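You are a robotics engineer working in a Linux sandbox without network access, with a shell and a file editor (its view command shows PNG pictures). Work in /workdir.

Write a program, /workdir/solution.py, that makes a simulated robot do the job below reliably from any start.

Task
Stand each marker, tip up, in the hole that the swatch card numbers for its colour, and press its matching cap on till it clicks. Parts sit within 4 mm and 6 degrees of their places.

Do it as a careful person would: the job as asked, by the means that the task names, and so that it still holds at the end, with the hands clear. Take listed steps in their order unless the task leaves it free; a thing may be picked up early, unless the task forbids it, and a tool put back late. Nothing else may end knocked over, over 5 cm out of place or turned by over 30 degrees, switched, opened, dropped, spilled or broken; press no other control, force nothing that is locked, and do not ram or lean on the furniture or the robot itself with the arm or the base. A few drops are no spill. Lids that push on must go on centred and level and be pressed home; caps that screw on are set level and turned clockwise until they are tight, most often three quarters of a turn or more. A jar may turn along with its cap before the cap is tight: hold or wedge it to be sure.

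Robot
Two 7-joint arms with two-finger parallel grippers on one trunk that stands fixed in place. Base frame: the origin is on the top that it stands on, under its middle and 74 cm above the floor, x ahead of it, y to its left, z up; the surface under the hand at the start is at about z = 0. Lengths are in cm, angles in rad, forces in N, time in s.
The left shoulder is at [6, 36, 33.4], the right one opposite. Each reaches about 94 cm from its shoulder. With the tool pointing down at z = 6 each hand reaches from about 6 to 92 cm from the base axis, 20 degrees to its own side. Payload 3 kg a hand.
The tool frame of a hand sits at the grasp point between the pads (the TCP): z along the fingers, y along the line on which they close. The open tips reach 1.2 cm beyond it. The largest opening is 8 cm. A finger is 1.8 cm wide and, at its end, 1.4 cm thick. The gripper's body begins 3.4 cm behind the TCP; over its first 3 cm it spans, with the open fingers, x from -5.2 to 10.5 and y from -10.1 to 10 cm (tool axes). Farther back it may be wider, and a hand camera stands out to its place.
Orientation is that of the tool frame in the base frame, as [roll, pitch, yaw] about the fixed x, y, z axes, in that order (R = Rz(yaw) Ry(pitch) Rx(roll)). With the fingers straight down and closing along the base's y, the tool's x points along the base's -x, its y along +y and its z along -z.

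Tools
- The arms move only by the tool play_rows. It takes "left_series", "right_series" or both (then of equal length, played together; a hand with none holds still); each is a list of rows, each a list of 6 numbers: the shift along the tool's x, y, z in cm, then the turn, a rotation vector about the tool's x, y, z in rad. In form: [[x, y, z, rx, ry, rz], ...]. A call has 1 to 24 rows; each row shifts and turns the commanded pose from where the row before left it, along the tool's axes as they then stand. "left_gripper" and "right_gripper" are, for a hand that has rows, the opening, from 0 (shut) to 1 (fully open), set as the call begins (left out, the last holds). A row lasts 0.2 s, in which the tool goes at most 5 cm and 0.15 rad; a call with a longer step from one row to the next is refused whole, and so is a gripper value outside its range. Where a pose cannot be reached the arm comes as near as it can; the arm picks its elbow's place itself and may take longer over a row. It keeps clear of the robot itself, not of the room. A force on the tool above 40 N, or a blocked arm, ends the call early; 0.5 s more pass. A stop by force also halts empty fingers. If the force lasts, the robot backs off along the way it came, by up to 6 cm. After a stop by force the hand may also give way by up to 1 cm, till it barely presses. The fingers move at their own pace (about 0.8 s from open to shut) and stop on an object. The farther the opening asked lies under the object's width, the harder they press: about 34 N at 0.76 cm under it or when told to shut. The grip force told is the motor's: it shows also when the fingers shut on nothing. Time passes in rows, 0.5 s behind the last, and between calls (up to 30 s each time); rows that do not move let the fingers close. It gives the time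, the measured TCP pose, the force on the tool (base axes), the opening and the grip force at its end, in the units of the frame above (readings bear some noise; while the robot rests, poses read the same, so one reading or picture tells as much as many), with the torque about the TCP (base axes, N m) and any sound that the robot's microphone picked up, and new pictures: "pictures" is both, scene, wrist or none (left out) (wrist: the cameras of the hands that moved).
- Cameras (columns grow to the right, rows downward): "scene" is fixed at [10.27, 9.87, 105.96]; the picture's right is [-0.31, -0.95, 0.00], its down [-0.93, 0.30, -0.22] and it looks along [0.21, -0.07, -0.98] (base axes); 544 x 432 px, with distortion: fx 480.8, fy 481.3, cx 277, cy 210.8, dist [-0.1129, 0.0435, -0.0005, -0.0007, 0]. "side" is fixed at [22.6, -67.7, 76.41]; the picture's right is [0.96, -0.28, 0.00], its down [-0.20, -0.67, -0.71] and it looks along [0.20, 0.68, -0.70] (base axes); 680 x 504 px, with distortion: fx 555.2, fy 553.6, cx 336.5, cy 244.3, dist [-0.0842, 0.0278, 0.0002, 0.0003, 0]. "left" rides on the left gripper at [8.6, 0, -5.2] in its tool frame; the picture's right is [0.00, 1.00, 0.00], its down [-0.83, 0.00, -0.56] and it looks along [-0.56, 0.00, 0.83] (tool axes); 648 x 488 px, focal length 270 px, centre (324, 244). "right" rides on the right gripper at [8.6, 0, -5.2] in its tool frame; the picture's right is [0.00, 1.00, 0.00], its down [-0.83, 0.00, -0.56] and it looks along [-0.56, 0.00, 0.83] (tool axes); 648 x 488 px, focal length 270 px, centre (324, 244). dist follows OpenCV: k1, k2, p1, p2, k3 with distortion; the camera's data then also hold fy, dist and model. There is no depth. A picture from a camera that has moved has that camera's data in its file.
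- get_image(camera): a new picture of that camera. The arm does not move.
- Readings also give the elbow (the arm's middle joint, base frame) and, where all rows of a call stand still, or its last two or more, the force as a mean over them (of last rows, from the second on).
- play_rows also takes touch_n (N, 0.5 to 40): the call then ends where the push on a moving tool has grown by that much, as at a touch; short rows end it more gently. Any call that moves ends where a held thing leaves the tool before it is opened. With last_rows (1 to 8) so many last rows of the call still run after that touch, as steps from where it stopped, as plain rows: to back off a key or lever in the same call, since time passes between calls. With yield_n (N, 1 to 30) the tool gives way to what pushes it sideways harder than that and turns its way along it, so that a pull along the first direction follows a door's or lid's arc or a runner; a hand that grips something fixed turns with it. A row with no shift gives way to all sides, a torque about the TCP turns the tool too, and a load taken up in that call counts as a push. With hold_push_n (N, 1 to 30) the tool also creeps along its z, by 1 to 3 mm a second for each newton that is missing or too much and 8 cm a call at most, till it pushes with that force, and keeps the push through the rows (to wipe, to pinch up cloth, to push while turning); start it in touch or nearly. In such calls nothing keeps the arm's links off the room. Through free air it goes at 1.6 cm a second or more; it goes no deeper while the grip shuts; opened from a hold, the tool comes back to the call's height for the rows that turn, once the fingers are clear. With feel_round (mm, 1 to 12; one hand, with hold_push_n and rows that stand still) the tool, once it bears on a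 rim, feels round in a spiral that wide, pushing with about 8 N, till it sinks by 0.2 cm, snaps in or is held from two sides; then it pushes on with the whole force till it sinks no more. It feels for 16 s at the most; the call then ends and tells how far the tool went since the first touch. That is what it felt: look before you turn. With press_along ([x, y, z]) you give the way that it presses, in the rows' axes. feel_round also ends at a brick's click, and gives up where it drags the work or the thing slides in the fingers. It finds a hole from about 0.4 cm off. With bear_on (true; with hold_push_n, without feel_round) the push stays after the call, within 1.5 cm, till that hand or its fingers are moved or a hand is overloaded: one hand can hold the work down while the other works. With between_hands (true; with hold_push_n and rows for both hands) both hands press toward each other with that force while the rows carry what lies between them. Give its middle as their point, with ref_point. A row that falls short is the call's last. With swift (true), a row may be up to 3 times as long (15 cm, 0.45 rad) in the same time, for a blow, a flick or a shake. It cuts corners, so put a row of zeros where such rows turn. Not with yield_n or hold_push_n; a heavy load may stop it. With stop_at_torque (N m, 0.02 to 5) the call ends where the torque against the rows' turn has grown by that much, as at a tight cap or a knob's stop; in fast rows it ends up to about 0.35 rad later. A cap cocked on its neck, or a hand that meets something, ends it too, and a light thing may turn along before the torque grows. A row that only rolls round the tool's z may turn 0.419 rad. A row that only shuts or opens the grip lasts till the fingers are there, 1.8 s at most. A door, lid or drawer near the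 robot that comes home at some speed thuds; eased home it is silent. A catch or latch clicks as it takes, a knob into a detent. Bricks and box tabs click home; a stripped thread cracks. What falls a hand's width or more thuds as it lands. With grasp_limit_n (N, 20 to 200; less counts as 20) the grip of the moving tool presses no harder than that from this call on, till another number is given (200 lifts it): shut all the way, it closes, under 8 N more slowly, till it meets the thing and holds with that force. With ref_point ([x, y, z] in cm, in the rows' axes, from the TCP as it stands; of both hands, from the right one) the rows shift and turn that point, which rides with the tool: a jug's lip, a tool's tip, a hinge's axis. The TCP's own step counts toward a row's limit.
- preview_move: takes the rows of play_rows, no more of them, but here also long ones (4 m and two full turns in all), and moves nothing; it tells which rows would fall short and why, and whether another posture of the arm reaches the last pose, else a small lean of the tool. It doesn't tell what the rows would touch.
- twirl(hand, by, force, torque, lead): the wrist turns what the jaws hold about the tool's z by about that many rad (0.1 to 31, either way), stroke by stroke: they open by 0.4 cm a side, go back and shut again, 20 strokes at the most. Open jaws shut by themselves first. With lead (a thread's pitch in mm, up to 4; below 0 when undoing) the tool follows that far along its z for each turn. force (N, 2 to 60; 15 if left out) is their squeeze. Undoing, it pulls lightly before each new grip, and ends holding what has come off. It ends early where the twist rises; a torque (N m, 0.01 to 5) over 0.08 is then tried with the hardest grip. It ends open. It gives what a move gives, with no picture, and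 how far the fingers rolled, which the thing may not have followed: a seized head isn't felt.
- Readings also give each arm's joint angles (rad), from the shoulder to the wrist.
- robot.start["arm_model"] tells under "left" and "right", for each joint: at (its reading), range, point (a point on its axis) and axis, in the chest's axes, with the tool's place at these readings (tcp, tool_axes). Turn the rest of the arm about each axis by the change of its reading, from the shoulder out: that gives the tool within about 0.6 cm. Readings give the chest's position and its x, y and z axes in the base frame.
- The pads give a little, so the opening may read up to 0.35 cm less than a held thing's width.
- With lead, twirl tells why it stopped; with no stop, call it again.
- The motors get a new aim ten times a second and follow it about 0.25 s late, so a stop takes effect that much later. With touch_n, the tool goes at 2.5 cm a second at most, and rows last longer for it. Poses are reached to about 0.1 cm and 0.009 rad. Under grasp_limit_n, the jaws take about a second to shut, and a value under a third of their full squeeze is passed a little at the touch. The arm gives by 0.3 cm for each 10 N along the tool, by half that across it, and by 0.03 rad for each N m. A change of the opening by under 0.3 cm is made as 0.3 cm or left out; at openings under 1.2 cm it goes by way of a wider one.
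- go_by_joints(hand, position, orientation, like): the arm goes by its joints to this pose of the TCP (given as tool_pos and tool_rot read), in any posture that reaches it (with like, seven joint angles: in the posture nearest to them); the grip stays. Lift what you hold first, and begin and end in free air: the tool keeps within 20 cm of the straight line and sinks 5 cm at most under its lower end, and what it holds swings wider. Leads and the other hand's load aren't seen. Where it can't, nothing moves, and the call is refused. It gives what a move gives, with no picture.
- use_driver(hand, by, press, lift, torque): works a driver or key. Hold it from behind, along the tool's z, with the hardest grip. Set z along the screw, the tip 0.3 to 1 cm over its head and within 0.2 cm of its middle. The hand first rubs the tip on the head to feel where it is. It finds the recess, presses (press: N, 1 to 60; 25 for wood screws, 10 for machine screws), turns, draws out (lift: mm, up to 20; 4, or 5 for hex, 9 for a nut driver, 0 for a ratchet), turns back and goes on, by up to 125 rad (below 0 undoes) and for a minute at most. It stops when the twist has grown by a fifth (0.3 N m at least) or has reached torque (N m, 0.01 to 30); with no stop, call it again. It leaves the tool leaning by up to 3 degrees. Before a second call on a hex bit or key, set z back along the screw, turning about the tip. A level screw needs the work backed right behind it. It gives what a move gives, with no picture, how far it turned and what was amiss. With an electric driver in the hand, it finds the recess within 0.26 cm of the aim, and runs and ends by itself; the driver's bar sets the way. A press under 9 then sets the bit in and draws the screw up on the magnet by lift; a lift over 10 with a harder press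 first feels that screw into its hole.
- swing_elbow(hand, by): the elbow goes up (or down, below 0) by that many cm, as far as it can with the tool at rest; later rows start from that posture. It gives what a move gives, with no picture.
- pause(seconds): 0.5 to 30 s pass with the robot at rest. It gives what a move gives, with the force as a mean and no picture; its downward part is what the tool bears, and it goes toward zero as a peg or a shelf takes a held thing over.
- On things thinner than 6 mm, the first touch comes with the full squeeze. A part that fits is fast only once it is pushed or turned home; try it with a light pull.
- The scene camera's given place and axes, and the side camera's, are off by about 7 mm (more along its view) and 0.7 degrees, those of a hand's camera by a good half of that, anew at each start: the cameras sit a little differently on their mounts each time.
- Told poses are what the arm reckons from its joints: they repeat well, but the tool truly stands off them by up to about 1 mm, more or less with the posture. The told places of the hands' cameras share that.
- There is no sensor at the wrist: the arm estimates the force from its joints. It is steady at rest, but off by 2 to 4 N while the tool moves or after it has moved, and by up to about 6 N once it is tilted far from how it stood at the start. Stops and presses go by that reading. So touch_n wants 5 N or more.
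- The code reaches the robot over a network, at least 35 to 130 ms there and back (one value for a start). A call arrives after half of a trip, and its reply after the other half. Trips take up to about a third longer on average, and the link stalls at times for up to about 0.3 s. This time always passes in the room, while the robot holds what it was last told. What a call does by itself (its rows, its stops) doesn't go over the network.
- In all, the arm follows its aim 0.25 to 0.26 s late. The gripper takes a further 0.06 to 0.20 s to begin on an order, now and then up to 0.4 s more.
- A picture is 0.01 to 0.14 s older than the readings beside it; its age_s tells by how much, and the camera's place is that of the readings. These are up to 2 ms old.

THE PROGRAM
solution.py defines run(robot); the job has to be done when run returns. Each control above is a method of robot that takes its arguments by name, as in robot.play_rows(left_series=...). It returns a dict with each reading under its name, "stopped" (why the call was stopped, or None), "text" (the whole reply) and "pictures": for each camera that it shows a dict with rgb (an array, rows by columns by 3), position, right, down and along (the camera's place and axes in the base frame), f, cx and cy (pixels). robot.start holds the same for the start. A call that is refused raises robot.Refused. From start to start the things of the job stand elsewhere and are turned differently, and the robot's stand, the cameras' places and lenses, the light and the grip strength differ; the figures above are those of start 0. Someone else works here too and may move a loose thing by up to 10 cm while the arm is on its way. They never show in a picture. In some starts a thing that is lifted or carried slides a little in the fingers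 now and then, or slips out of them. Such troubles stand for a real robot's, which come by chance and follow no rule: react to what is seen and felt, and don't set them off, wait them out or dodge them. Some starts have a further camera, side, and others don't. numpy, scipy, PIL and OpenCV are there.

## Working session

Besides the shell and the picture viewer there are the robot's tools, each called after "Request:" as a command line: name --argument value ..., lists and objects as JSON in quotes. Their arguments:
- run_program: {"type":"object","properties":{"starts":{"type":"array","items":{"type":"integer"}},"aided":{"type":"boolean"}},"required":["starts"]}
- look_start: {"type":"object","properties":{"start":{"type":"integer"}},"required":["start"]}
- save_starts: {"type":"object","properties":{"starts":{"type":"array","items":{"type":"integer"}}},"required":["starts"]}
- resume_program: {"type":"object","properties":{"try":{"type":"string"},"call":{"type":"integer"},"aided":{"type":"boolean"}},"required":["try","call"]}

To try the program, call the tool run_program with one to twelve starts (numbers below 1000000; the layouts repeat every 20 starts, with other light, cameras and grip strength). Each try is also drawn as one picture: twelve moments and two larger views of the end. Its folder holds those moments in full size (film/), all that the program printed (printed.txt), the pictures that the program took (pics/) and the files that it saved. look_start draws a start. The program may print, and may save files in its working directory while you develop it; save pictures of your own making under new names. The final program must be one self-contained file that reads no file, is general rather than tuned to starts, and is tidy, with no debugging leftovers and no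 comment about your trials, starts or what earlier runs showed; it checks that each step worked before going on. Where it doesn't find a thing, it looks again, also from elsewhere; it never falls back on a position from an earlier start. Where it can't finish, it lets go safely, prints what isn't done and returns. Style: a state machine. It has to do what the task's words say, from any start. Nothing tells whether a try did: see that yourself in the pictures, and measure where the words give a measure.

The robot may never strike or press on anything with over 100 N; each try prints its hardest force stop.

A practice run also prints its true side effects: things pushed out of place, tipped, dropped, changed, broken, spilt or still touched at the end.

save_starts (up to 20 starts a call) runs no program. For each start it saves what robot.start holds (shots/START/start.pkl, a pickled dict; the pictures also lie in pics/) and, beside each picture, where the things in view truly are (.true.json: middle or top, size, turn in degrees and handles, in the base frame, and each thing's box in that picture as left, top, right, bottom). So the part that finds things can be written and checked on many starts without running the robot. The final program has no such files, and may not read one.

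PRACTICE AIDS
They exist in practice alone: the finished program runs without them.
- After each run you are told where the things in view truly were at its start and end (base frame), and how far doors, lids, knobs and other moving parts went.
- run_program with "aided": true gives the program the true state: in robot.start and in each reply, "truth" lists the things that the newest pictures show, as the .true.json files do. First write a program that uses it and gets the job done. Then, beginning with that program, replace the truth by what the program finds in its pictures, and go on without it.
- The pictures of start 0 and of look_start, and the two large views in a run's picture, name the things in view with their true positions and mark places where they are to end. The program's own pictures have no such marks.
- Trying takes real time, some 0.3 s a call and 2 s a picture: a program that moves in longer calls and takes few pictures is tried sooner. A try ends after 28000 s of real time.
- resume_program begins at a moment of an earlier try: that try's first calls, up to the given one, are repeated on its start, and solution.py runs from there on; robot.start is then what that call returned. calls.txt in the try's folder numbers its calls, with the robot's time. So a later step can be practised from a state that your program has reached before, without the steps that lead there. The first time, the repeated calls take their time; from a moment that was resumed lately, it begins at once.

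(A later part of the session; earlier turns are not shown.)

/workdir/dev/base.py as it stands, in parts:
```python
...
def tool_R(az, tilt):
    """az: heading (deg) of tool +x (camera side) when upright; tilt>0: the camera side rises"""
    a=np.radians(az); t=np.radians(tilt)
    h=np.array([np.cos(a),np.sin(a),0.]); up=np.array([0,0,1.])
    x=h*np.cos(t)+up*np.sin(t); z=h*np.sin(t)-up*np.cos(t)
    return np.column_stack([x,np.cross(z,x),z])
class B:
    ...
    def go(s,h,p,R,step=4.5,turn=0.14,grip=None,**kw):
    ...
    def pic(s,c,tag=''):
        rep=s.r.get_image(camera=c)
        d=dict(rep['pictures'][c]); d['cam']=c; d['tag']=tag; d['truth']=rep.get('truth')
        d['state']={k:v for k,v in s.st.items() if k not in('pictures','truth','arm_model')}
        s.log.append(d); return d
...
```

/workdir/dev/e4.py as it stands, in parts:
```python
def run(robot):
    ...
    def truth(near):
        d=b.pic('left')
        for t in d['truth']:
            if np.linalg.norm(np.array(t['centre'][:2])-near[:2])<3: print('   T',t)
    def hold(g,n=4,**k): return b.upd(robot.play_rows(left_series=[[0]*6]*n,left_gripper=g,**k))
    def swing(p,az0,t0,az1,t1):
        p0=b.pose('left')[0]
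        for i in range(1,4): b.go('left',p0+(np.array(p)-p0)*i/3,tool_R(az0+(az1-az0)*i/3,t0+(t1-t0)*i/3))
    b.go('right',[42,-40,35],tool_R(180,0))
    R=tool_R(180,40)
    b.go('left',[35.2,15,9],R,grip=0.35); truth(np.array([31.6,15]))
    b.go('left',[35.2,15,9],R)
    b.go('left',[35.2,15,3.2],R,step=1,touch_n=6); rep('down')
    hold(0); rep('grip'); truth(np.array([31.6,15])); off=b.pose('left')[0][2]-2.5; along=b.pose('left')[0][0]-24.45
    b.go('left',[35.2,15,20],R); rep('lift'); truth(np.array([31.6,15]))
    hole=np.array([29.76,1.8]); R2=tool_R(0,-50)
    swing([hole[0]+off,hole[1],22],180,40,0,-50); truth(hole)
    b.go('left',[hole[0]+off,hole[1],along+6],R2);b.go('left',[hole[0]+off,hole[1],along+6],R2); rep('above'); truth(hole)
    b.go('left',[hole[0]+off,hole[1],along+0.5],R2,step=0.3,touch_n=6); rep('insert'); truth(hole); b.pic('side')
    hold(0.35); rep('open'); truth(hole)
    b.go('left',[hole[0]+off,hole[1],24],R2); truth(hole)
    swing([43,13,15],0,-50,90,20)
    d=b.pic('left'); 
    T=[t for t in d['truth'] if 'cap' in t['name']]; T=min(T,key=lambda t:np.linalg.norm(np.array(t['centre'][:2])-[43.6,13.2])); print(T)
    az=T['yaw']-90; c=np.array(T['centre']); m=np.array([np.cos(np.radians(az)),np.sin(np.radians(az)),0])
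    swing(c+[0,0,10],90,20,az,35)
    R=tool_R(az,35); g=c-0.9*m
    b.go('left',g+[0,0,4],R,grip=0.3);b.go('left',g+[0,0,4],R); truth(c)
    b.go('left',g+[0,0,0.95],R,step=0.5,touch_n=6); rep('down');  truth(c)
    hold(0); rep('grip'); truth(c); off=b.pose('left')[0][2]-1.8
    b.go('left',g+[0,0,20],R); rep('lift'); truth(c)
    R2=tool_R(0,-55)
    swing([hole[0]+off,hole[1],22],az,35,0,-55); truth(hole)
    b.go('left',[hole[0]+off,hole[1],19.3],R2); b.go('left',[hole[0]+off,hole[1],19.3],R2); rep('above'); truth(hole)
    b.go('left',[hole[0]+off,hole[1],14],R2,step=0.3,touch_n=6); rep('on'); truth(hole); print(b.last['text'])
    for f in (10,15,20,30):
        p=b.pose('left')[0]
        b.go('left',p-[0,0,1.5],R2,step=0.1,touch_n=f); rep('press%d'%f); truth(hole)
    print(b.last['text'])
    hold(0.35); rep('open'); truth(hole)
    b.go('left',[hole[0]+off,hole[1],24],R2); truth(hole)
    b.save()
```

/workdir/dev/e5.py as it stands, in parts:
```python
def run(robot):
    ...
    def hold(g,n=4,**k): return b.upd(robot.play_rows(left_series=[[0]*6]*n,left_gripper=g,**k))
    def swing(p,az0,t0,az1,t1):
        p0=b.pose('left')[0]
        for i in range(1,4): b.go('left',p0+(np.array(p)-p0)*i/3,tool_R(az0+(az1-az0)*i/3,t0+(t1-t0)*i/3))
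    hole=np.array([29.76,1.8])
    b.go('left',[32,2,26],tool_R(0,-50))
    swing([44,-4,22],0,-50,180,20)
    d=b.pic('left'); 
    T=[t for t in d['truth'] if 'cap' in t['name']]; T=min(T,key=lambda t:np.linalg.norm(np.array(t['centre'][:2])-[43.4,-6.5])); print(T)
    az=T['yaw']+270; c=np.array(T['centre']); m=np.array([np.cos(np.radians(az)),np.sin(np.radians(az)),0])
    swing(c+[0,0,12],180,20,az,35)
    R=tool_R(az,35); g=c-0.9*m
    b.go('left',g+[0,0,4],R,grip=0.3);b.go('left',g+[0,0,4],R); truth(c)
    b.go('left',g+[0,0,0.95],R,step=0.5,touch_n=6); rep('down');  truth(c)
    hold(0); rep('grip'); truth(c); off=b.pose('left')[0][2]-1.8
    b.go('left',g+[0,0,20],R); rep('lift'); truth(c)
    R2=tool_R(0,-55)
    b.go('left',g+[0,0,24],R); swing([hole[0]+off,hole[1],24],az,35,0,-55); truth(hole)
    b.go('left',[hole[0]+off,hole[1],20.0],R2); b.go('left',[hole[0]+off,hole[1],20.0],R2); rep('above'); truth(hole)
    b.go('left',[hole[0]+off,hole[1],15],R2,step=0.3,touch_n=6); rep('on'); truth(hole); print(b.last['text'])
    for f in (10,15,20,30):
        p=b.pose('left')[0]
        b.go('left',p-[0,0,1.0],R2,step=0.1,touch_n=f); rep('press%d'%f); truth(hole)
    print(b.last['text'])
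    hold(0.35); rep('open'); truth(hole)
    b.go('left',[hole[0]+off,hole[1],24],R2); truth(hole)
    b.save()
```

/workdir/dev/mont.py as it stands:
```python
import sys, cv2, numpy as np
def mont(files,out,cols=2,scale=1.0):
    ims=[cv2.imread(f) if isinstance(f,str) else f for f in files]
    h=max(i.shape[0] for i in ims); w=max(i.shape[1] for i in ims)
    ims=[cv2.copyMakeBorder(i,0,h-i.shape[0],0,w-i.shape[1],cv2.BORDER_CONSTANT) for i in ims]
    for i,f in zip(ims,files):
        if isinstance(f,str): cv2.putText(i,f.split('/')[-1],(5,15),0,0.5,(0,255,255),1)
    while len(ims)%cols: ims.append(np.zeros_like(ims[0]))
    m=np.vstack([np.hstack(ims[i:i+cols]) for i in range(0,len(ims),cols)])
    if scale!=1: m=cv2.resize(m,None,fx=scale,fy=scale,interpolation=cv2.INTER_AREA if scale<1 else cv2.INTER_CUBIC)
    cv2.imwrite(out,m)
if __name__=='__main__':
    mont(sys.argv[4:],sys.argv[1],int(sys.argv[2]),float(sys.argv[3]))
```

```bash
cd /workdir; R=$(ls -d runs/* | tail -1); grep -v "^left err\|^right\|^chest" $R/printed.txt | cut -c1-330; P=$R/pics; python3 dev/mont.py dev/m1.png 4 0.75 $(ls $P/*left.png | tail -16)
```

```text
   T {'name': 'broad marker', 'centre': [31.6, 15.0, 2.5], 'size': [1.4, 1.2, 14.3], 'yaw': 90.0, 'tilt': 90, 'foot_top_z': [1.9, 3.1]}
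## down [35.13 15.    3.12] F [0.7, -1.2, 1.5] M [0.08, 0.15, -0.02] w 2.77 0.1 | None | {'t': 8.4}
## grip [35.14 15.    3.11] F [0.4, -1.1, 1.2] M [0.11, 0.15, 0.02] w 1.25 34.1 | None | {'t': 10.0}
   T {'name': 'broad marker', 'centre': [31.7, 15.0, 2.5], 'size': [1.4, 1.2, 14.3], 'yaw': 90.0, 'tilt': 90, 'foot_top_z': [1.9, 3.1]}
## lift [35.09 15.02 20.08] F [0.1, -0.1, 0.7] M [0.14, 0.09, -0.21] w 1.25 34.0 | None | {'t': 11.6}
   T {'name': 'broad marker', 'centre': [31.7, 15.0, 19.4], 'size': [1.4, 1.2, 14.3], 'yaw': 90.0, 'tilt': 90, 'foot_top_z': [18.8, 20.1]}
   T {'name': 'broad marker', 'centre': [29.5, 2.0, 18.4], 'size': [1.4, 1.2, 14.3], 'yaw': -125.0, 'tilt': 0, 'foot_top_z': [11.3, 25.6]}
## above [30.38  1.82 16.69] F [-2.5, -1.7, 1.0] M [0.0, 0.04, -0.09] w 1.12 34.2 | None | {'t': 21.1}
   T {'name': 'broad marker', 'centre': [29.5, 1.9, 13.2], 'size': [1.4, 1.2, 14.3], 'yaw': -125.0, 'tilt': 0, 'foot_top_z': [6.1, 20.4]}
STOPPED stopped in row 15 (left hand): the force on the tool changed by as much as was asked; the commanded pose now lies on the row's line, as far along as the tool got
## insert [30.33  1.8  12.92] F [0.0, -0.5, 1.1] M [0.03, 0.11, 0.2] w 1.09 34.2 | stopped in row 15 (left hand): the force on the tool changed by as much as was asked; the commanded pose now lies on the row's line, as far along as the tool got | {'t': 24.8}
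   T {'name': 'broad marker', 'centre': [29.5, 1.9, 9.5], 'size': [1.4, 1.2, 14.3], 'yaw': -123.0, 'tilt': 2, 'foot_top_z': [2.3, 16.6]}
## open [30.32  1.8  12.92] F [-0.2, -0.5, 0.4] M [0.04, 0.13, 0.2] w 2.81 0.1 | None | {'t': 26.7}
   T {'name': 'broad marker', 'centre': [29.6, 1.9, 8.9], 'size': [1.4, 1.2, 14.3], 'yaw': -125.0, 'tilt': 0, 'foot_top_z': [1.7, 16.0]}
   T {'name': 'broad marker', 'centre': [29.6, 1.9, 8.9], 'size': [1.4, 1.2, 14.3], 'yaw': -125.0, 'tilt': 0, 'foot_top_z': [1.7, 16.0]}
{'name': 'marker cap', 'centre': [43.7, 13.4, 1.8], 'size': [1.4, 1.4, 4.6], 'yaw': 44.0, 'tilt': 90, 'foot_top_z': [0.9, 2.6]}
   T {'name': 'marker cap', 'centre': [43.7, 13.4, 1.8], 'size': [1.4, 1.4, 4.6], 'yaw': 44.0, 'tilt': 90, 'foot_top_z': [0.9, 2.6]}
STOPPED stopped in row 6 (left hand): the force on the tool changed by as much as was asked; the commanded pose now lies on the row's line, as far along as the tool got
## down [43.04 14.09  3.83] F [-2.8, 0.3, 0.8] M [-0.1, -0.11, -0.02] w 2.41 0.1 | stopped in row 6 (left hand): the force on the tool changed by as much as was asked; the commanded pose now lies on the row's line, as far along as the tool got | {'t': 43.2}
   T {'name': 'marker cap', 'centre': [43.7, 13.4, 1.8], 'size': [1.4, 1.4, 4.6], 'yaw': 44.0, 'tilt': 90, 'foot_top_z': [0.9, 2.6]}
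## grip [43.03 14.11  3.96] F [-3.9, 0.2, 5.9] M [0.0, -0.18, 0.0] w 0.0 26.1 | None | {'t': 45.2}
   T {'name': 'marker cap', 'centre': [43.7, 13.4, 1.8], 'size': [1.4, 1.4, 4.6], 'yaw': 44.0, 'tilt': 90, 'foot_top_z': [0.9, 2.6]}
## lift [43.09 14.03 21.62] F [-0.8, 0.8, -2.0] M [-0.12, -0.02, -0.21] w 0.0 26.2 | None | {'t': 46.9}
   T {'name': 'marker cap', 'centre': [43.7, 13.4, 1.8], 'size': [1.4, 1.4, 4.6], 'yaw': 44.0, 'tilt': 90, 'foot_top_z': [0.9, 2.6]}
   T {'name': 'broad marker', 'centre': [29.7, 1.9, 8.9], 'size': [1.4, 1.2, 14.3], 'yaw': -125.0, 'tilt': 0, 'foot_top_z': [1.7, 16.0]}
## above [31.98  1.84 19.35] F [-0.5, -1.3, 0.9] M [0.06, 0.05, -0.15] w 0.0 26.5 | None | {'t': 54.9}
   T {'name': 'broad marker', 'centre': [29.7, 1.9, 8.9], 'size': [1.4, 1.2, 14.3], 'yaw': -125.0, 'tilt': 0, 'foot_top_z': [1.7, 16.0]}
## on [31.92  1.8  14.03] F [-1.5, -1.1, 2.5] M [0.06, -0.15, 0.07] w 0.0 26.3 | None | {'t': 59.3}
   T {'name': 'broad marker', 'centre': [29.7, 1.9, 8.9], 'size': [1.4, 1.2, 14.3], 'yaw': -125.0, 'tilt': 0, 'foot_top_z': [1.7, 16.0]}
t: 59.3
left_tool_pos: [31.92, 1.8, 14.03]
left_tool_rot: [-3.138, 0.96, 0.002]
left_contact_force: [-1.5, -1.1, 2.5]
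left_moment: [0.06, -0.15, 0.07]
left_width: 0.0
left_gripper_force: 26.3
left_joint angles: [-0.368, 0.813, 1.094, 2.143, -0.044, 1.318, -2.265]
left_elbow: [32.49, 38.4, 52.3]
left joints allow a turn about the tool's z of: [1.92, -4.712]
## press10 [31.9   1.79 12.57] F [-0.2, -1.0, 2.0] M [0.15, 0.1, 0.11] w 0.0 26.5 | None | {'t': 63.1}
   T {'name': 'broad marker', 'centre': [29.7, 1.9, 8.9], 'size': [1.4, 1.2, 14.3], 'yaw': -125.0, 'tilt': 0, 'foot_top_z': [1.7, 16.0]}
## press15 [31.87  1.83 11.04] F [0.1, 0.1, 1.9] M [-0.01, 0.04, 0.2] w 0.0 26.3 | None | {'t': 66.8}
   T {'name': 'broad marker', 'centre': [29.6, 1.9, 8.9], 'size': [1.4, 1.2, 14.3], 'yaw': -125.0, 'tilt': 0, 'foot_top_z': [1.7, 16.0]}
## press20 [31.74  1.81  9.56] F [-0.1, -1.7, 0.8] M [0.05, 0.14, -0.05] w 0.0 25.8 | None | {'t': 70.7}
   T {'name': 'broad marker', 'centre': [29.5, 1.9, 8.9], 'size': [1.4, 1.2, 14.3], 'yaw': -126.0, 'tilt': 2, 'foot_top_z': [1.7, 16.0]}
## press30 [31.75  1.78  8.02] F [1.2, -1.3, 1.6] M [0.13, 0.1, -0.2] w 0.0 26.5 | None | {'t': 74.4}
   T {'name': 'broad marker', 'centre': [29.4, 1.8, 8.9], 'size': [1.4, 1.2, 14.3], 'yaw': -128.0, 'tilt': 3, 'foot_top_z': [1.7, 16.1]}
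t: 74.4
left_tool_pos: [31.75, 1.78, 8.02]
left_tool_rot: [3.14, 0.96, -0.005]
left_contact_force: [1.2, -1.3, 1.6]
left_moment: [0.13, 0.1, -0.2]
left_width: 0.0
left_gripper_force: 26.5
left_joint angles: [-0.284, 0.918, 0.979, 2.121, -0.119, 1.232, -2.285]
left_elbow: [34.7, 37.3, 48.89]
left joints allow a turn about the tool's z of: [1.92, -4.887]
## open [31.74  1.78  8.02] F [1.1, -1.2, 1.6] M [0.13, 0.09, -0.19] w 2.81 0.0 | None | {'t': 76.2}
   T {'name': 'broad marker', 'centre': [29.8, 1.9, 8.9], 'size': [1.4, 1.2, 14.3], 'yaw': -128.0, 'tilt': 0, 'foot_top_z': [1.7, 16.0]}
   T {'name': 'broad marker', 'centre': [29.8, 1.9, 8.9], 'size': [1.4, 1.2, 14.3], 'yaw': -128.0, 'tilt': 0, 'foot_top_z': [1.7, 16.0]}
```

View /workdir/dev/m1.png

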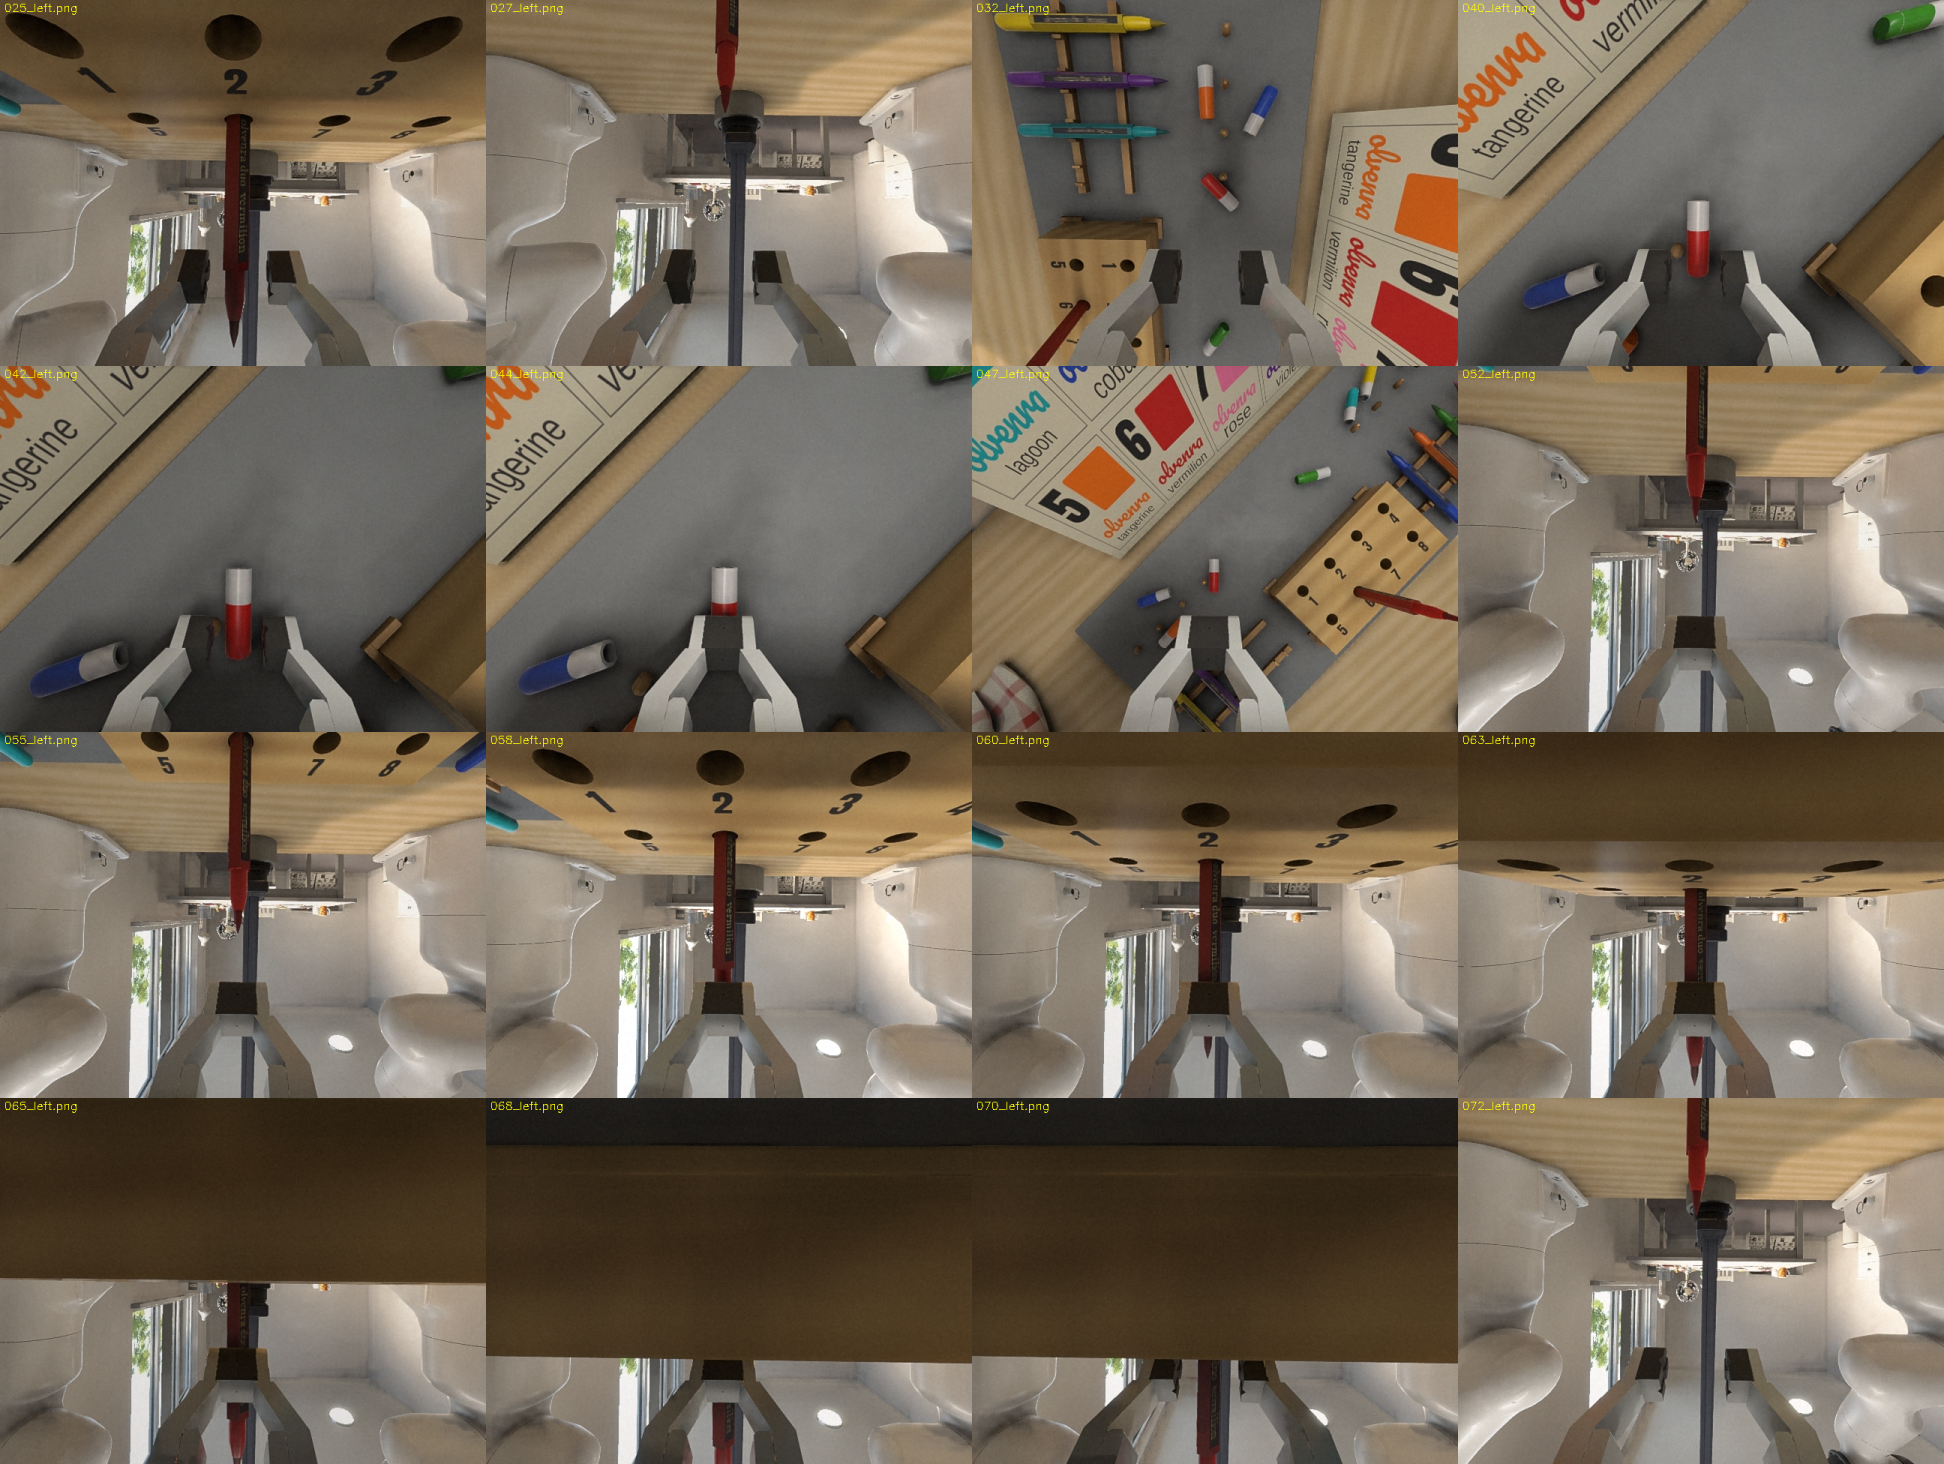

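```bash
cd /workdir; sed -n 18,30p runs/006_start0/calls.txt | tr '\n' ';'; python3 - <<'EOF'
s=open('dev/e4.py').read()
a=s.index("    b.go('right',[42,-40,35]"); c=s.index("    d=b.pic('left'); ")
s=s[:a]+"    hole=np.array([29.76,1.8])\n    b.go('left',[32,2,26],tool_R(0,-50))\n    swing([44,-4,22],0,-50,180,20)\n"+s[c:]
s=s.replace("[43.6,13.2]","[43.4,-6.5]").replace("az=T['yaw']-90;","az=T['yaw']+270;").replace("swing(c+[0,0,10],90,20,az,35)","swing(c+[0,0,12],180,20,az,35)")
s=s.replace("swing([hole[0]+off,hole[1],22],az,35,0,-55)","b.go('left',g+[0,0,24],R); swing([hole[0]+off,hole[1],24],az,35,0,-55)")
s=s.replace("19.3]","20.0]").replace("hole[1],14],R2","hole[1],15],R2").replace("p-[0,0,1.5]","p-[0,0,1.0]")
open('dev/e5.py','w').write(s)
EOF
cat dev/base.py dev/e5.py > solution.py
```

```text
18 24.9 s get_image;19 25.1 s get_image;20 26.7 s play_rows;21 26.8 s get_image;22 28.1 s play_rows;23 28.2 s get_image;24 29.9 s play_rows;25 31.5 s play_rows;26 33.2 s play_rows;27 33.4 s get_image;28 35.2 s play_rows;29 37.0 s play_rows;30 39.1 s play_rows;
```

Request:
resume_program --try "006_start0" --call 23 --aided true

```text
start 0: the program ran to its end; ended at 77 s after 39 calls; force stops 0; side effects: none; picture: runs/007_start0/film.png
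truly, at the start (base frame, cm): broad marker middle [31.6, 19.5, 2.5], turned 90.0 degrees; broad marker middle [31.6, -16.0, 2.5], turned 90.0 degrees; broad marker middle [31.6, -25.0, 2.5], turned 90.0 degrees; broad marker middle [31.6, 28.5, 2.5], turned 90.0 degrees; broad marker middle [31.6, -20.5, 2.5], turned 90.0 degrees; broad marker middle [31.6, 15.0, 2.5], turned 90.0 degrees; broad marker middle [31.6, -29.5, 2.5], turned 90.0 degrees; broad marker middle [31.6, 24.0, 2.5], turned 90.0 degrees; marker cap middle [46.7, -17.5, 1.8], turned -137.0 degrees; marker cap middle [47.3, 21.6, 1.8], turned -18.0 degrees; marker cap middle [43.4, -6.5, 1.8], turned -23.0 degrees; marker cap middle [47.4, -21.7, 1.8], turned -142.0 degrees; marker cap middle [42.4, 23.1, 1.8], turned -170.0 degrees; marker cap middle [43.6, 13.2, 1.8], turned 52.0 degrees; marker cap middle [47.6, -27.9, 1.8], turned -85.0 degrees; marker cap middle [46.5, -30.9, 1.8], turned 71.0 degrees
truly, at the end (base frame, cm): broad marker middle [31.6, 19.5, 2.5], turned 90.0 degrees; broad marker middle [31.7, -16.0, 2.5], turned 90.0 degrees; broad marker middle [31.7, -25.0, 2.5], turned 90.0 degrees; broad marker middle [31.6, 28.5, 2.5], turned 90.0 degrees; broad marker middle [31.7, -20.5, 2.5], turned 90.0 degrees; broad marker middle [29.7, 1.9, 8.9], turned -125.0 degrees; broad marker middle [31.7, -29.5, 2.5], turned 90.0 degrees; broad marker middle [31.6, 24.0, 2.5], turned 90.0 degrees; marker cap middle [46.6, -17.6, 1.8], turned -144.0 degrees; marker cap middle [47.5, 21.5, 1.8], turned -26.0 degrees; marker cap middle [29.7, 1.9, 14.8], turned 15.0 degrees; marker cap middle [47.3, -21.8, 1.8], turned -149.0 degrees; marker cap middle [42.2, 23.1, 1.8], turned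 -177.0 degrees; marker cap middle [43.7, 13.4, 1.8], turned 44.0 degrees; marker cap middle [47.6, -28.1, 1.8], turned -92.0 degrees; marker cap middle [46.6, -30.7, 1.8], turned 63.0 degrees
 stopped in row 9 (left hand): the force on the tool changed by as much as was asked; the commanded pose now lies on the row's line, as far along as the tool got | {'t': 69.9}
   T {'name': 'broad marker', 'centre': [29.7, 1.8, 8.8], 'size': [1.4, 1.2, 14.3], 'yaw': -125.0, 'tilt': 1, 'foot_top_z': [1.7, 16.0]}
   T {'name': 'marker cap', 'centre': [29.7, 1.8, 14.8], 'size': [1.4, 1.4, 4.6], 'yaw': 15.0, 'tilt': 1, 'foot_top_z': [12.5, 17.1]}
left err [ 0.14 -0.1   0.93] [-0.004  0.002 -0.004] q [0.82, 0.367, -0.129, 2.138, 0.588, 1.506, -2.782] F [0.6, -0.5, 30.6] w 1.29
## press30 [30.84  1.64 15.52] F [0.6, -0.5, 30.6] M [0.23, 0.62, -0.11] w 1.29 34.2 | None | {'t': 72.6}
   T {'name': 'broad marker', 'centre': [29.8, 1.8, 8.8], 'size': [1.4, 1.2, 14.3], 'yaw': -125.0, 'tilt': 1, 'foot_top_z': [1.6, 16.0]}
   T {'name': 'marker cap', 'centre': [29.8, 1.7, 14.8], 'size': [1.4, 1.4, 4.6], 'yaw': 15.0, 'tilt': 1, 'foot_top_z': [12.4, 17.1]}
t: 72.6
left_tool_pos: [30.84, 1.64, 15.52]
left_tool_rot: [3.135, 0.962, -0.009]
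left_contact_force: [0.6, -0.5, 30.6]
left_moment: [0.23, 0.62, -0.11]
left_width: 1.29
left_gripper_force: 34.2
left_joint angles: [0.82, 0.367, -0.129, 2.138, 0.588, 1.506, -2.782]
left_elbow: [19.71, 22.91, 60.0]
right_tool_pos: [42.0, -39.96, 35.05]
right_tool_rot: [3.14, 0.002, 3.14]
right_contact_force: [-0.1, -1.3, -2.6]
right_moment: [-0.03, 0.05, 0.11]
right_width: 7.99
right_gripper_force: 0.1
right_joint angles: [0.023, -0.602, -0.12, 2.597, -0.073, 1.143, -0.044]
right_elbow: [-5.1, -37.22, 64.12]
left joints allow a turn about the tool's z of: [0.873, -5.236]
chest position: [0.01, 0.0, 33.41]
chest axes: [[1.0, 0.0, 0.0003], [0.0, 1.0, 0.0], [-0.0003, 0.0, 1.0]]
## open [30.84  1.65 15.57] F [0.1, -1.1, -0.4] M [0.09, 0.24, -0.12] w 2.81 0.0 | None | {'t': 75.3}
   T {'name': 'broad marker', 'centre': [29.7, 1.9, 8.9], 'size': [1.4, 1.2, 14.3], 'yaw': -125.0, 'tilt': 0, 'foot_top_z': [1.7, 16.0]}
   T {'name': 'marker cap', 'centre': [29.7, 1.9, 14.8], 'size': [1.4, 1.4, 4.6], 'yaw': 15.0, 'tilt': 0, 'foot_top_z': [12.5, 17.1]}
left err [-0.28  0.15 -0.98] [ 0.002 -0.011  0.006] q [0.803, 0.202, -0.122, 2.152, 0.56, 1.614, -2.686] F [-1.6, -1.3, -1.1] w 2.81
   T {'name': 'broad marker', 'centre': [29.7, 1.9, 8.9], 'size': [1.4, 1.2, 14.3], 'yaw': -125.0, 'tilt': 0, 'foot_top_z': [1.7, 16.0]}
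   T {'name': 'marker cap', 'centre': [29.7, 1.9, 14.8], 'size': [1.4, 1.4, 4.6], 'yaw': 15.0, 'tilt': 0, 'foot_top_z': [12.5, 17.1]}
```

```bash
cd /workdir; R=$(ls -d runs/* | tail -1); echo $R; grep -v "^left err\|^right\|^chest\|^left_\|^STOP" $R/printed.txt | cut -c1-260; P=$R/pics; python3 dev/mont.py dev/m1.png 4 0.65 $(ls $P/*left.png | tail -12)
```

```text
runs/007_start0
{'name': 'marker cap', 'centre': [43.6, -6.6, 1.8], 'size': [1.4, 1.4, 4.6], 'yaw': -30.0, 'tilt': 90, 'foot_top_z': [0.9, 2.6]}
   T {'name': 'marker cap', 'centre': [43.6, -6.6, 1.8], 'size': [1.4, 1.4, 4.6], 'yaw': -30.0, 'tilt': 90, 'foot_top_z': [0.9, 2.6]}
## down [44.03 -5.88  2.76] F [-1.4, 0.2, 1.2] M [0.07, -0.08, 0.04] w 2.41 0.0 | None | {'t': 43.8}
   T {'name': 'marker cap', 'centre': [43.6, -6.6, 1.8], 'size': [1.4, 1.4, 4.6], 'yaw': -30.0, 'tilt': 90, 'foot_top_z': [0.9, 2.6]}
## grip [44.03 -5.89  2.76] F [-1.5, -0.1, 1.6] M [0.09, -0.1, 0.03] w 1.29 34.2 | None | {'t': 45.6}
   T {'name': 'marker cap', 'centre': [43.6, -6.5, 1.8], 'size': [1.4, 1.4, 4.6], 'yaw': -30.0, 'tilt': 90, 'foot_top_z': [0.9, 2.6]}
## lift [44.14 -5.77 21.88] F [-0.9, 0.1, 0.7] M [-0.01, 0.07, -0.07] w 1.29 33.7 | None | {'t': 47.6}
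   T {'name': 'marker cap', 'centre': [43.7, -6.4, 20.9], 'size': [1.4, 1.4, 4.6], 'yaw': -28.0, 'tilt': 91, 'foot_top_z': [20.0, 21.7]}
   T {'name': 'broad marker', 'centre': [29.7, 1.9, 8.9], 'size': [1.4, 1.2, 14.3], 'yaw': -125.0, 'tilt': 0, 'foot_top_z': [1.7, 16.0]}
   T {'name': 'marker cap', 'centre': [29.7, 1.9, 23.3], 'size': [1.4, 1.4, 4.6], 'yaw': 15.0, 'tilt': 0, 'foot_top_z': [20.9, 25.6]}
## above [30.74  1.83 20.07] F [-1.1, -0.1, 0.2] M [0.06, 0.09, 0.07] w 1.29 33.8 | None | {'t': 59.0}
   T {'name': 'broad marker', 'centre': [29.7, 1.9, 8.9], 'size': [1.4, 1.2, 14.3], 'yaw': -125.0, 'tilt': 0, 'foot_top_z': [1.7, 16.0]}
   T {'name': 'marker cap', 'centre': [29.7, 1.9, 19.3], 'size': [1.4, 1.4, 4.6], 'yaw': 15.0, 'tilt': 0, 'foot_top_z': [16.9, 21.6]}
## on [30.67  1.82 15.72] F [0.6, -0.7, 1.3] M [0.15, 0.27, -0.01] w 1.29 34.2 | stopped in row 17 (left hand): the force on the tool changed by as much as was asked; the commanded pose now lies on the row's line, as far along as the tool got | {'t': 63.2}
   T {'name': 'broad marker', 'centre': [29.6, 1.9, 8.9], 'size': [1.4, 1.2, 14.3], 'yaw': -125.0, 'tilt': 0, 'foot_top_z': [1.7, 16.0]}
   T {'name': 'marker cap', 'centre': [29.7, 1.8, 14.9], 'size': [1.4, 1.4, 4.6], 'yaw': 15.0, 'tilt': 0, 'foot_top_z': [12.6, 17.2]}
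t: 63.2
left joints allow a turn about the tool's z of: [0.873, -5.236]
stopped in row 17 (left hand): the force on the tool changed by as much as was asked; the commanded pose now lies on the row's line, as far along as the tool got
## press10 [30.72  1.74 15.71] F [0.6, -0.2, 2.5] M [0.17, 0.29, 0.01] w 1.29 33.9 | stopped in row 6 (left hand): the force on the tool changed by as much as was asked; the commanded pose now lies on the row's line, as far along as the tool got | {'t': 65.1}
   T {'name': 'broad marker', 'centre': [29.7, 1.8, 8.8], 'size': [1.4, 1.2, 14.3], 'yaw': -125.0, 'tilt': 1, 'foot_top_z': [1.7, 16.0]}
   T {'name': 'marker cap', 'centre': [29.7, 1.8, 14.9], 'size': [1.4, 1.4, 4.6], 'yaw': 15.0, 'tilt': 0, 'foot_top_z': [12.6, 17.2]}
## press15 [30.75  1.77 15.59] F [0.2, 0.8, 3.0] M [0.07, -0.01, 0.09] w 1.29 34.4 | stopped in row 8 (left hand): the force on the tool changed by as much as was asked; the commanded pose now lies on the row's line, as far along as the tool got | {'t': 67.4, 
   T {'name': 'broad marker', 'centre': [29.7, 1.8, 8.8], 'size': [1.4, 1.2, 14.3], 'yaw': -125.0, 'tilt': 1, 'foot_top_z': [1.7, 16.0]}
   T {'name': 'marker cap', 'centre': [29.7, 1.8, 14.8], 'size': [1.4, 1.4, 4.6], 'yaw': 15.0, 'tilt': 1, 'foot_top_z': [12.5, 17.1]}
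## press20 [30.7   1.74 15.59] F [0.8, -1.1, 2.1] M [0.1, 0.18, -0.16] w 1.29 34.3 | stopped in row 9 (left hand): the force on the tool changed by as much as was asked; the commanded pose now lies on the row's line, as far along as the tool got | {'t': 69.9}
   T {'name': 'broad marker', 'centre': [29.7, 1.8, 8.8], 'size': [1.4, 1.2, 14.3], 'yaw': -125.0, 'tilt': 1, 'foot_top_z': [1.7, 16.0]}
   T {'name': 'marker cap', 'centre': [29.7, 1.8, 14.8], 'size': [1.4, 1.4, 4.6], 'yaw': 15.0, 'tilt': 1, 'foot_top_z': [12.5, 17.1]}
## press30 [30.84  1.64 15.52] F [0.6, -0.5, 30.6] M [0.23, 0.62, -0.11] w 1.29 34.2 | None | {'t': 72.6}
   T {'name': 'broad marker', 'centre': [29.8, 1.8, 8.8], 'size': [1.4, 1.2, 14.3], 'yaw': -125.0, 'tilt': 1, 'foot_top_z': [1.6, 16.0]}
   T {'name': 'marker cap', 'centre': [29.8, 1.7, 14.8], 'size': [1.4, 1.4, 4.6], 'yaw': 15.0, 'tilt': 1, 'foot_top_z': [12.4, 17.1]}
t: 72.6
left joints allow a turn about the tool's z of: [0.873, -5.236]
## open [30.84  1.65 15.57] F [0.1, -1.1, -0.4] M [0.09, 0.24, -0.12] w 2.81 0.0 | None | {'t': 75.3}
   T {'name': 'broad marker', 'centre': [29.7, 1.9, 8.9], 'size': [1.4, 1.2, 14.3], 'yaw': -125.0, 'tilt': 0, 'foot_top_z': [1.7, 16.0]}
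   T {'name': 'marker cap', 'centre': [29.7, 1.9, 14.8], 'size': [1.4, 1.4, 4.6], 'yaw': 15.0, 'tilt': 0, 'foot_top_z': [12.5, 17.1]}
   T {'name': 'broad marker', 'centre': [29.7, 1.9, 8.9], 'size': [1.4, 1.2, 14.3], 'yaw': -125.0, 'tilt': 0, 'foot_top_z': [1.7, 16.0]}
   T {'name': 'marker cap', 'centre': [29.7, 1.9, 14.8], 'size': [1.4, 1.4, 4.6], 'yaw': 15.0, 'tilt': 0, 'foot_top_z': [12.5, 17.1]}
```

View /workdir/dev/m1.png

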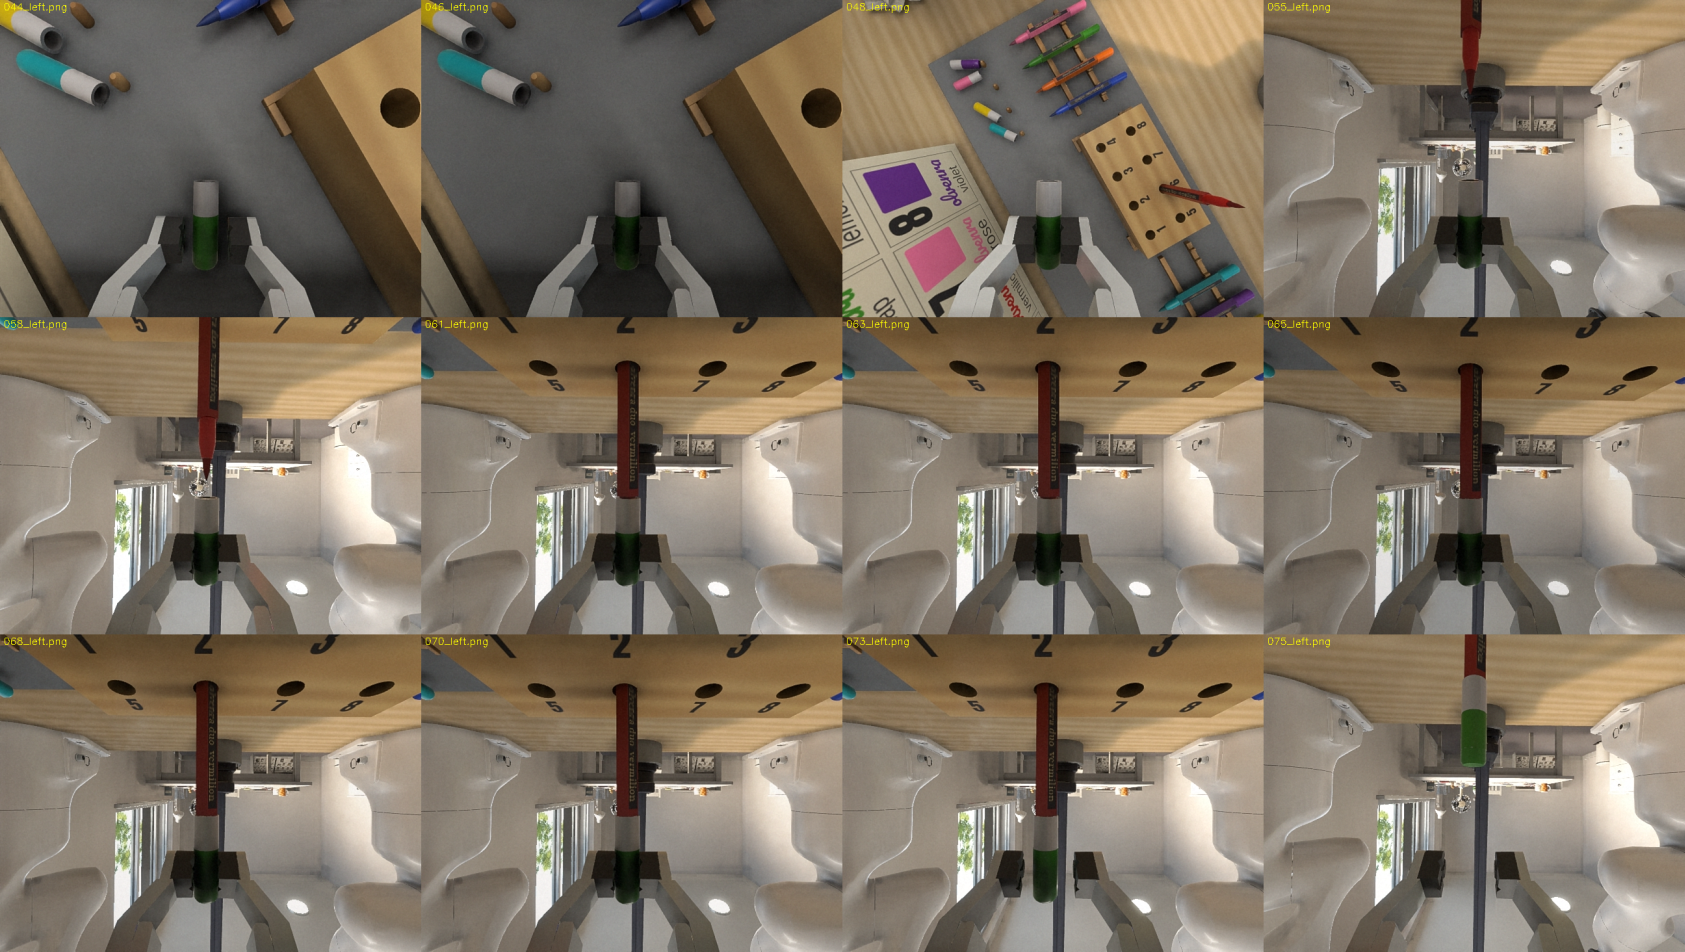

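```bash
cd /workdir; grep "press15" runs/007_start0/printed.txt; tail -5 runs/007_start0/printed.txt | cut -c1-200; ls dev
```

```text
## press15 [30.75  1.77 15.59] F [0.2, 0.8, 3.0] M [0.07, -0.01, 0.09] w 1.29 34.4 | stopped in row 8 (left hand): the force on the tool changed by as much as was asked; the commanded pose now lies on the row's line, as far along as the tool got | {'t': 67.4, 'heard': 'snap'}
   T {'name': 'broad marker', 'centre': [29.7, 1.9, 8.9], 'size': [1.4, 1.2, 14.3], 'yaw': -125.0, 'tilt': 0, 'foot_top_z': [1.7, 16.0]}
   T {'name': 'marker cap', 'centre': [29.7, 1.9, 14.8], 'size': [1.4, 1.4, 4.6], 'yaw': 15.0, 'tilt': 0, 'foot_top_z': [12.5, 17.1]}
left err [-0.28  0.15 -0.98] [ 0.002 -0.011  0.006] q [0.803, 0.202, -0.122, 2.152, 0.56, 1.614, -2.686] F [-1.6, -1.3, -1.1] w 2.81
   T {'name': 'broad marker', 'centre': [29.7, 1.9, 8.9], 'size': [1.4, 1.2, 14.3], 'yaw': -125.0, 'tilt': 0, 'foot_top_z': [1.7, 16.0]}
   T {'name': 'marker cap', 'centre': [29.7, 1.9, 14.8], 'size': [1.4, 1.4, 4.6], 'yaw': 15.0, 'tilt': 0, 'foot_top_z': [12.5, 17.1]}
base.py
e0.npy
e1.py
e2.py
e3.py
e4.py
e5.py
kin.py
m1.png
m2.png
mont.py
scenes0.png
scenes12.png
scenes18.png
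scenes6.png
t1.py
t2.py
t3.py
t4.py
t5.py
```

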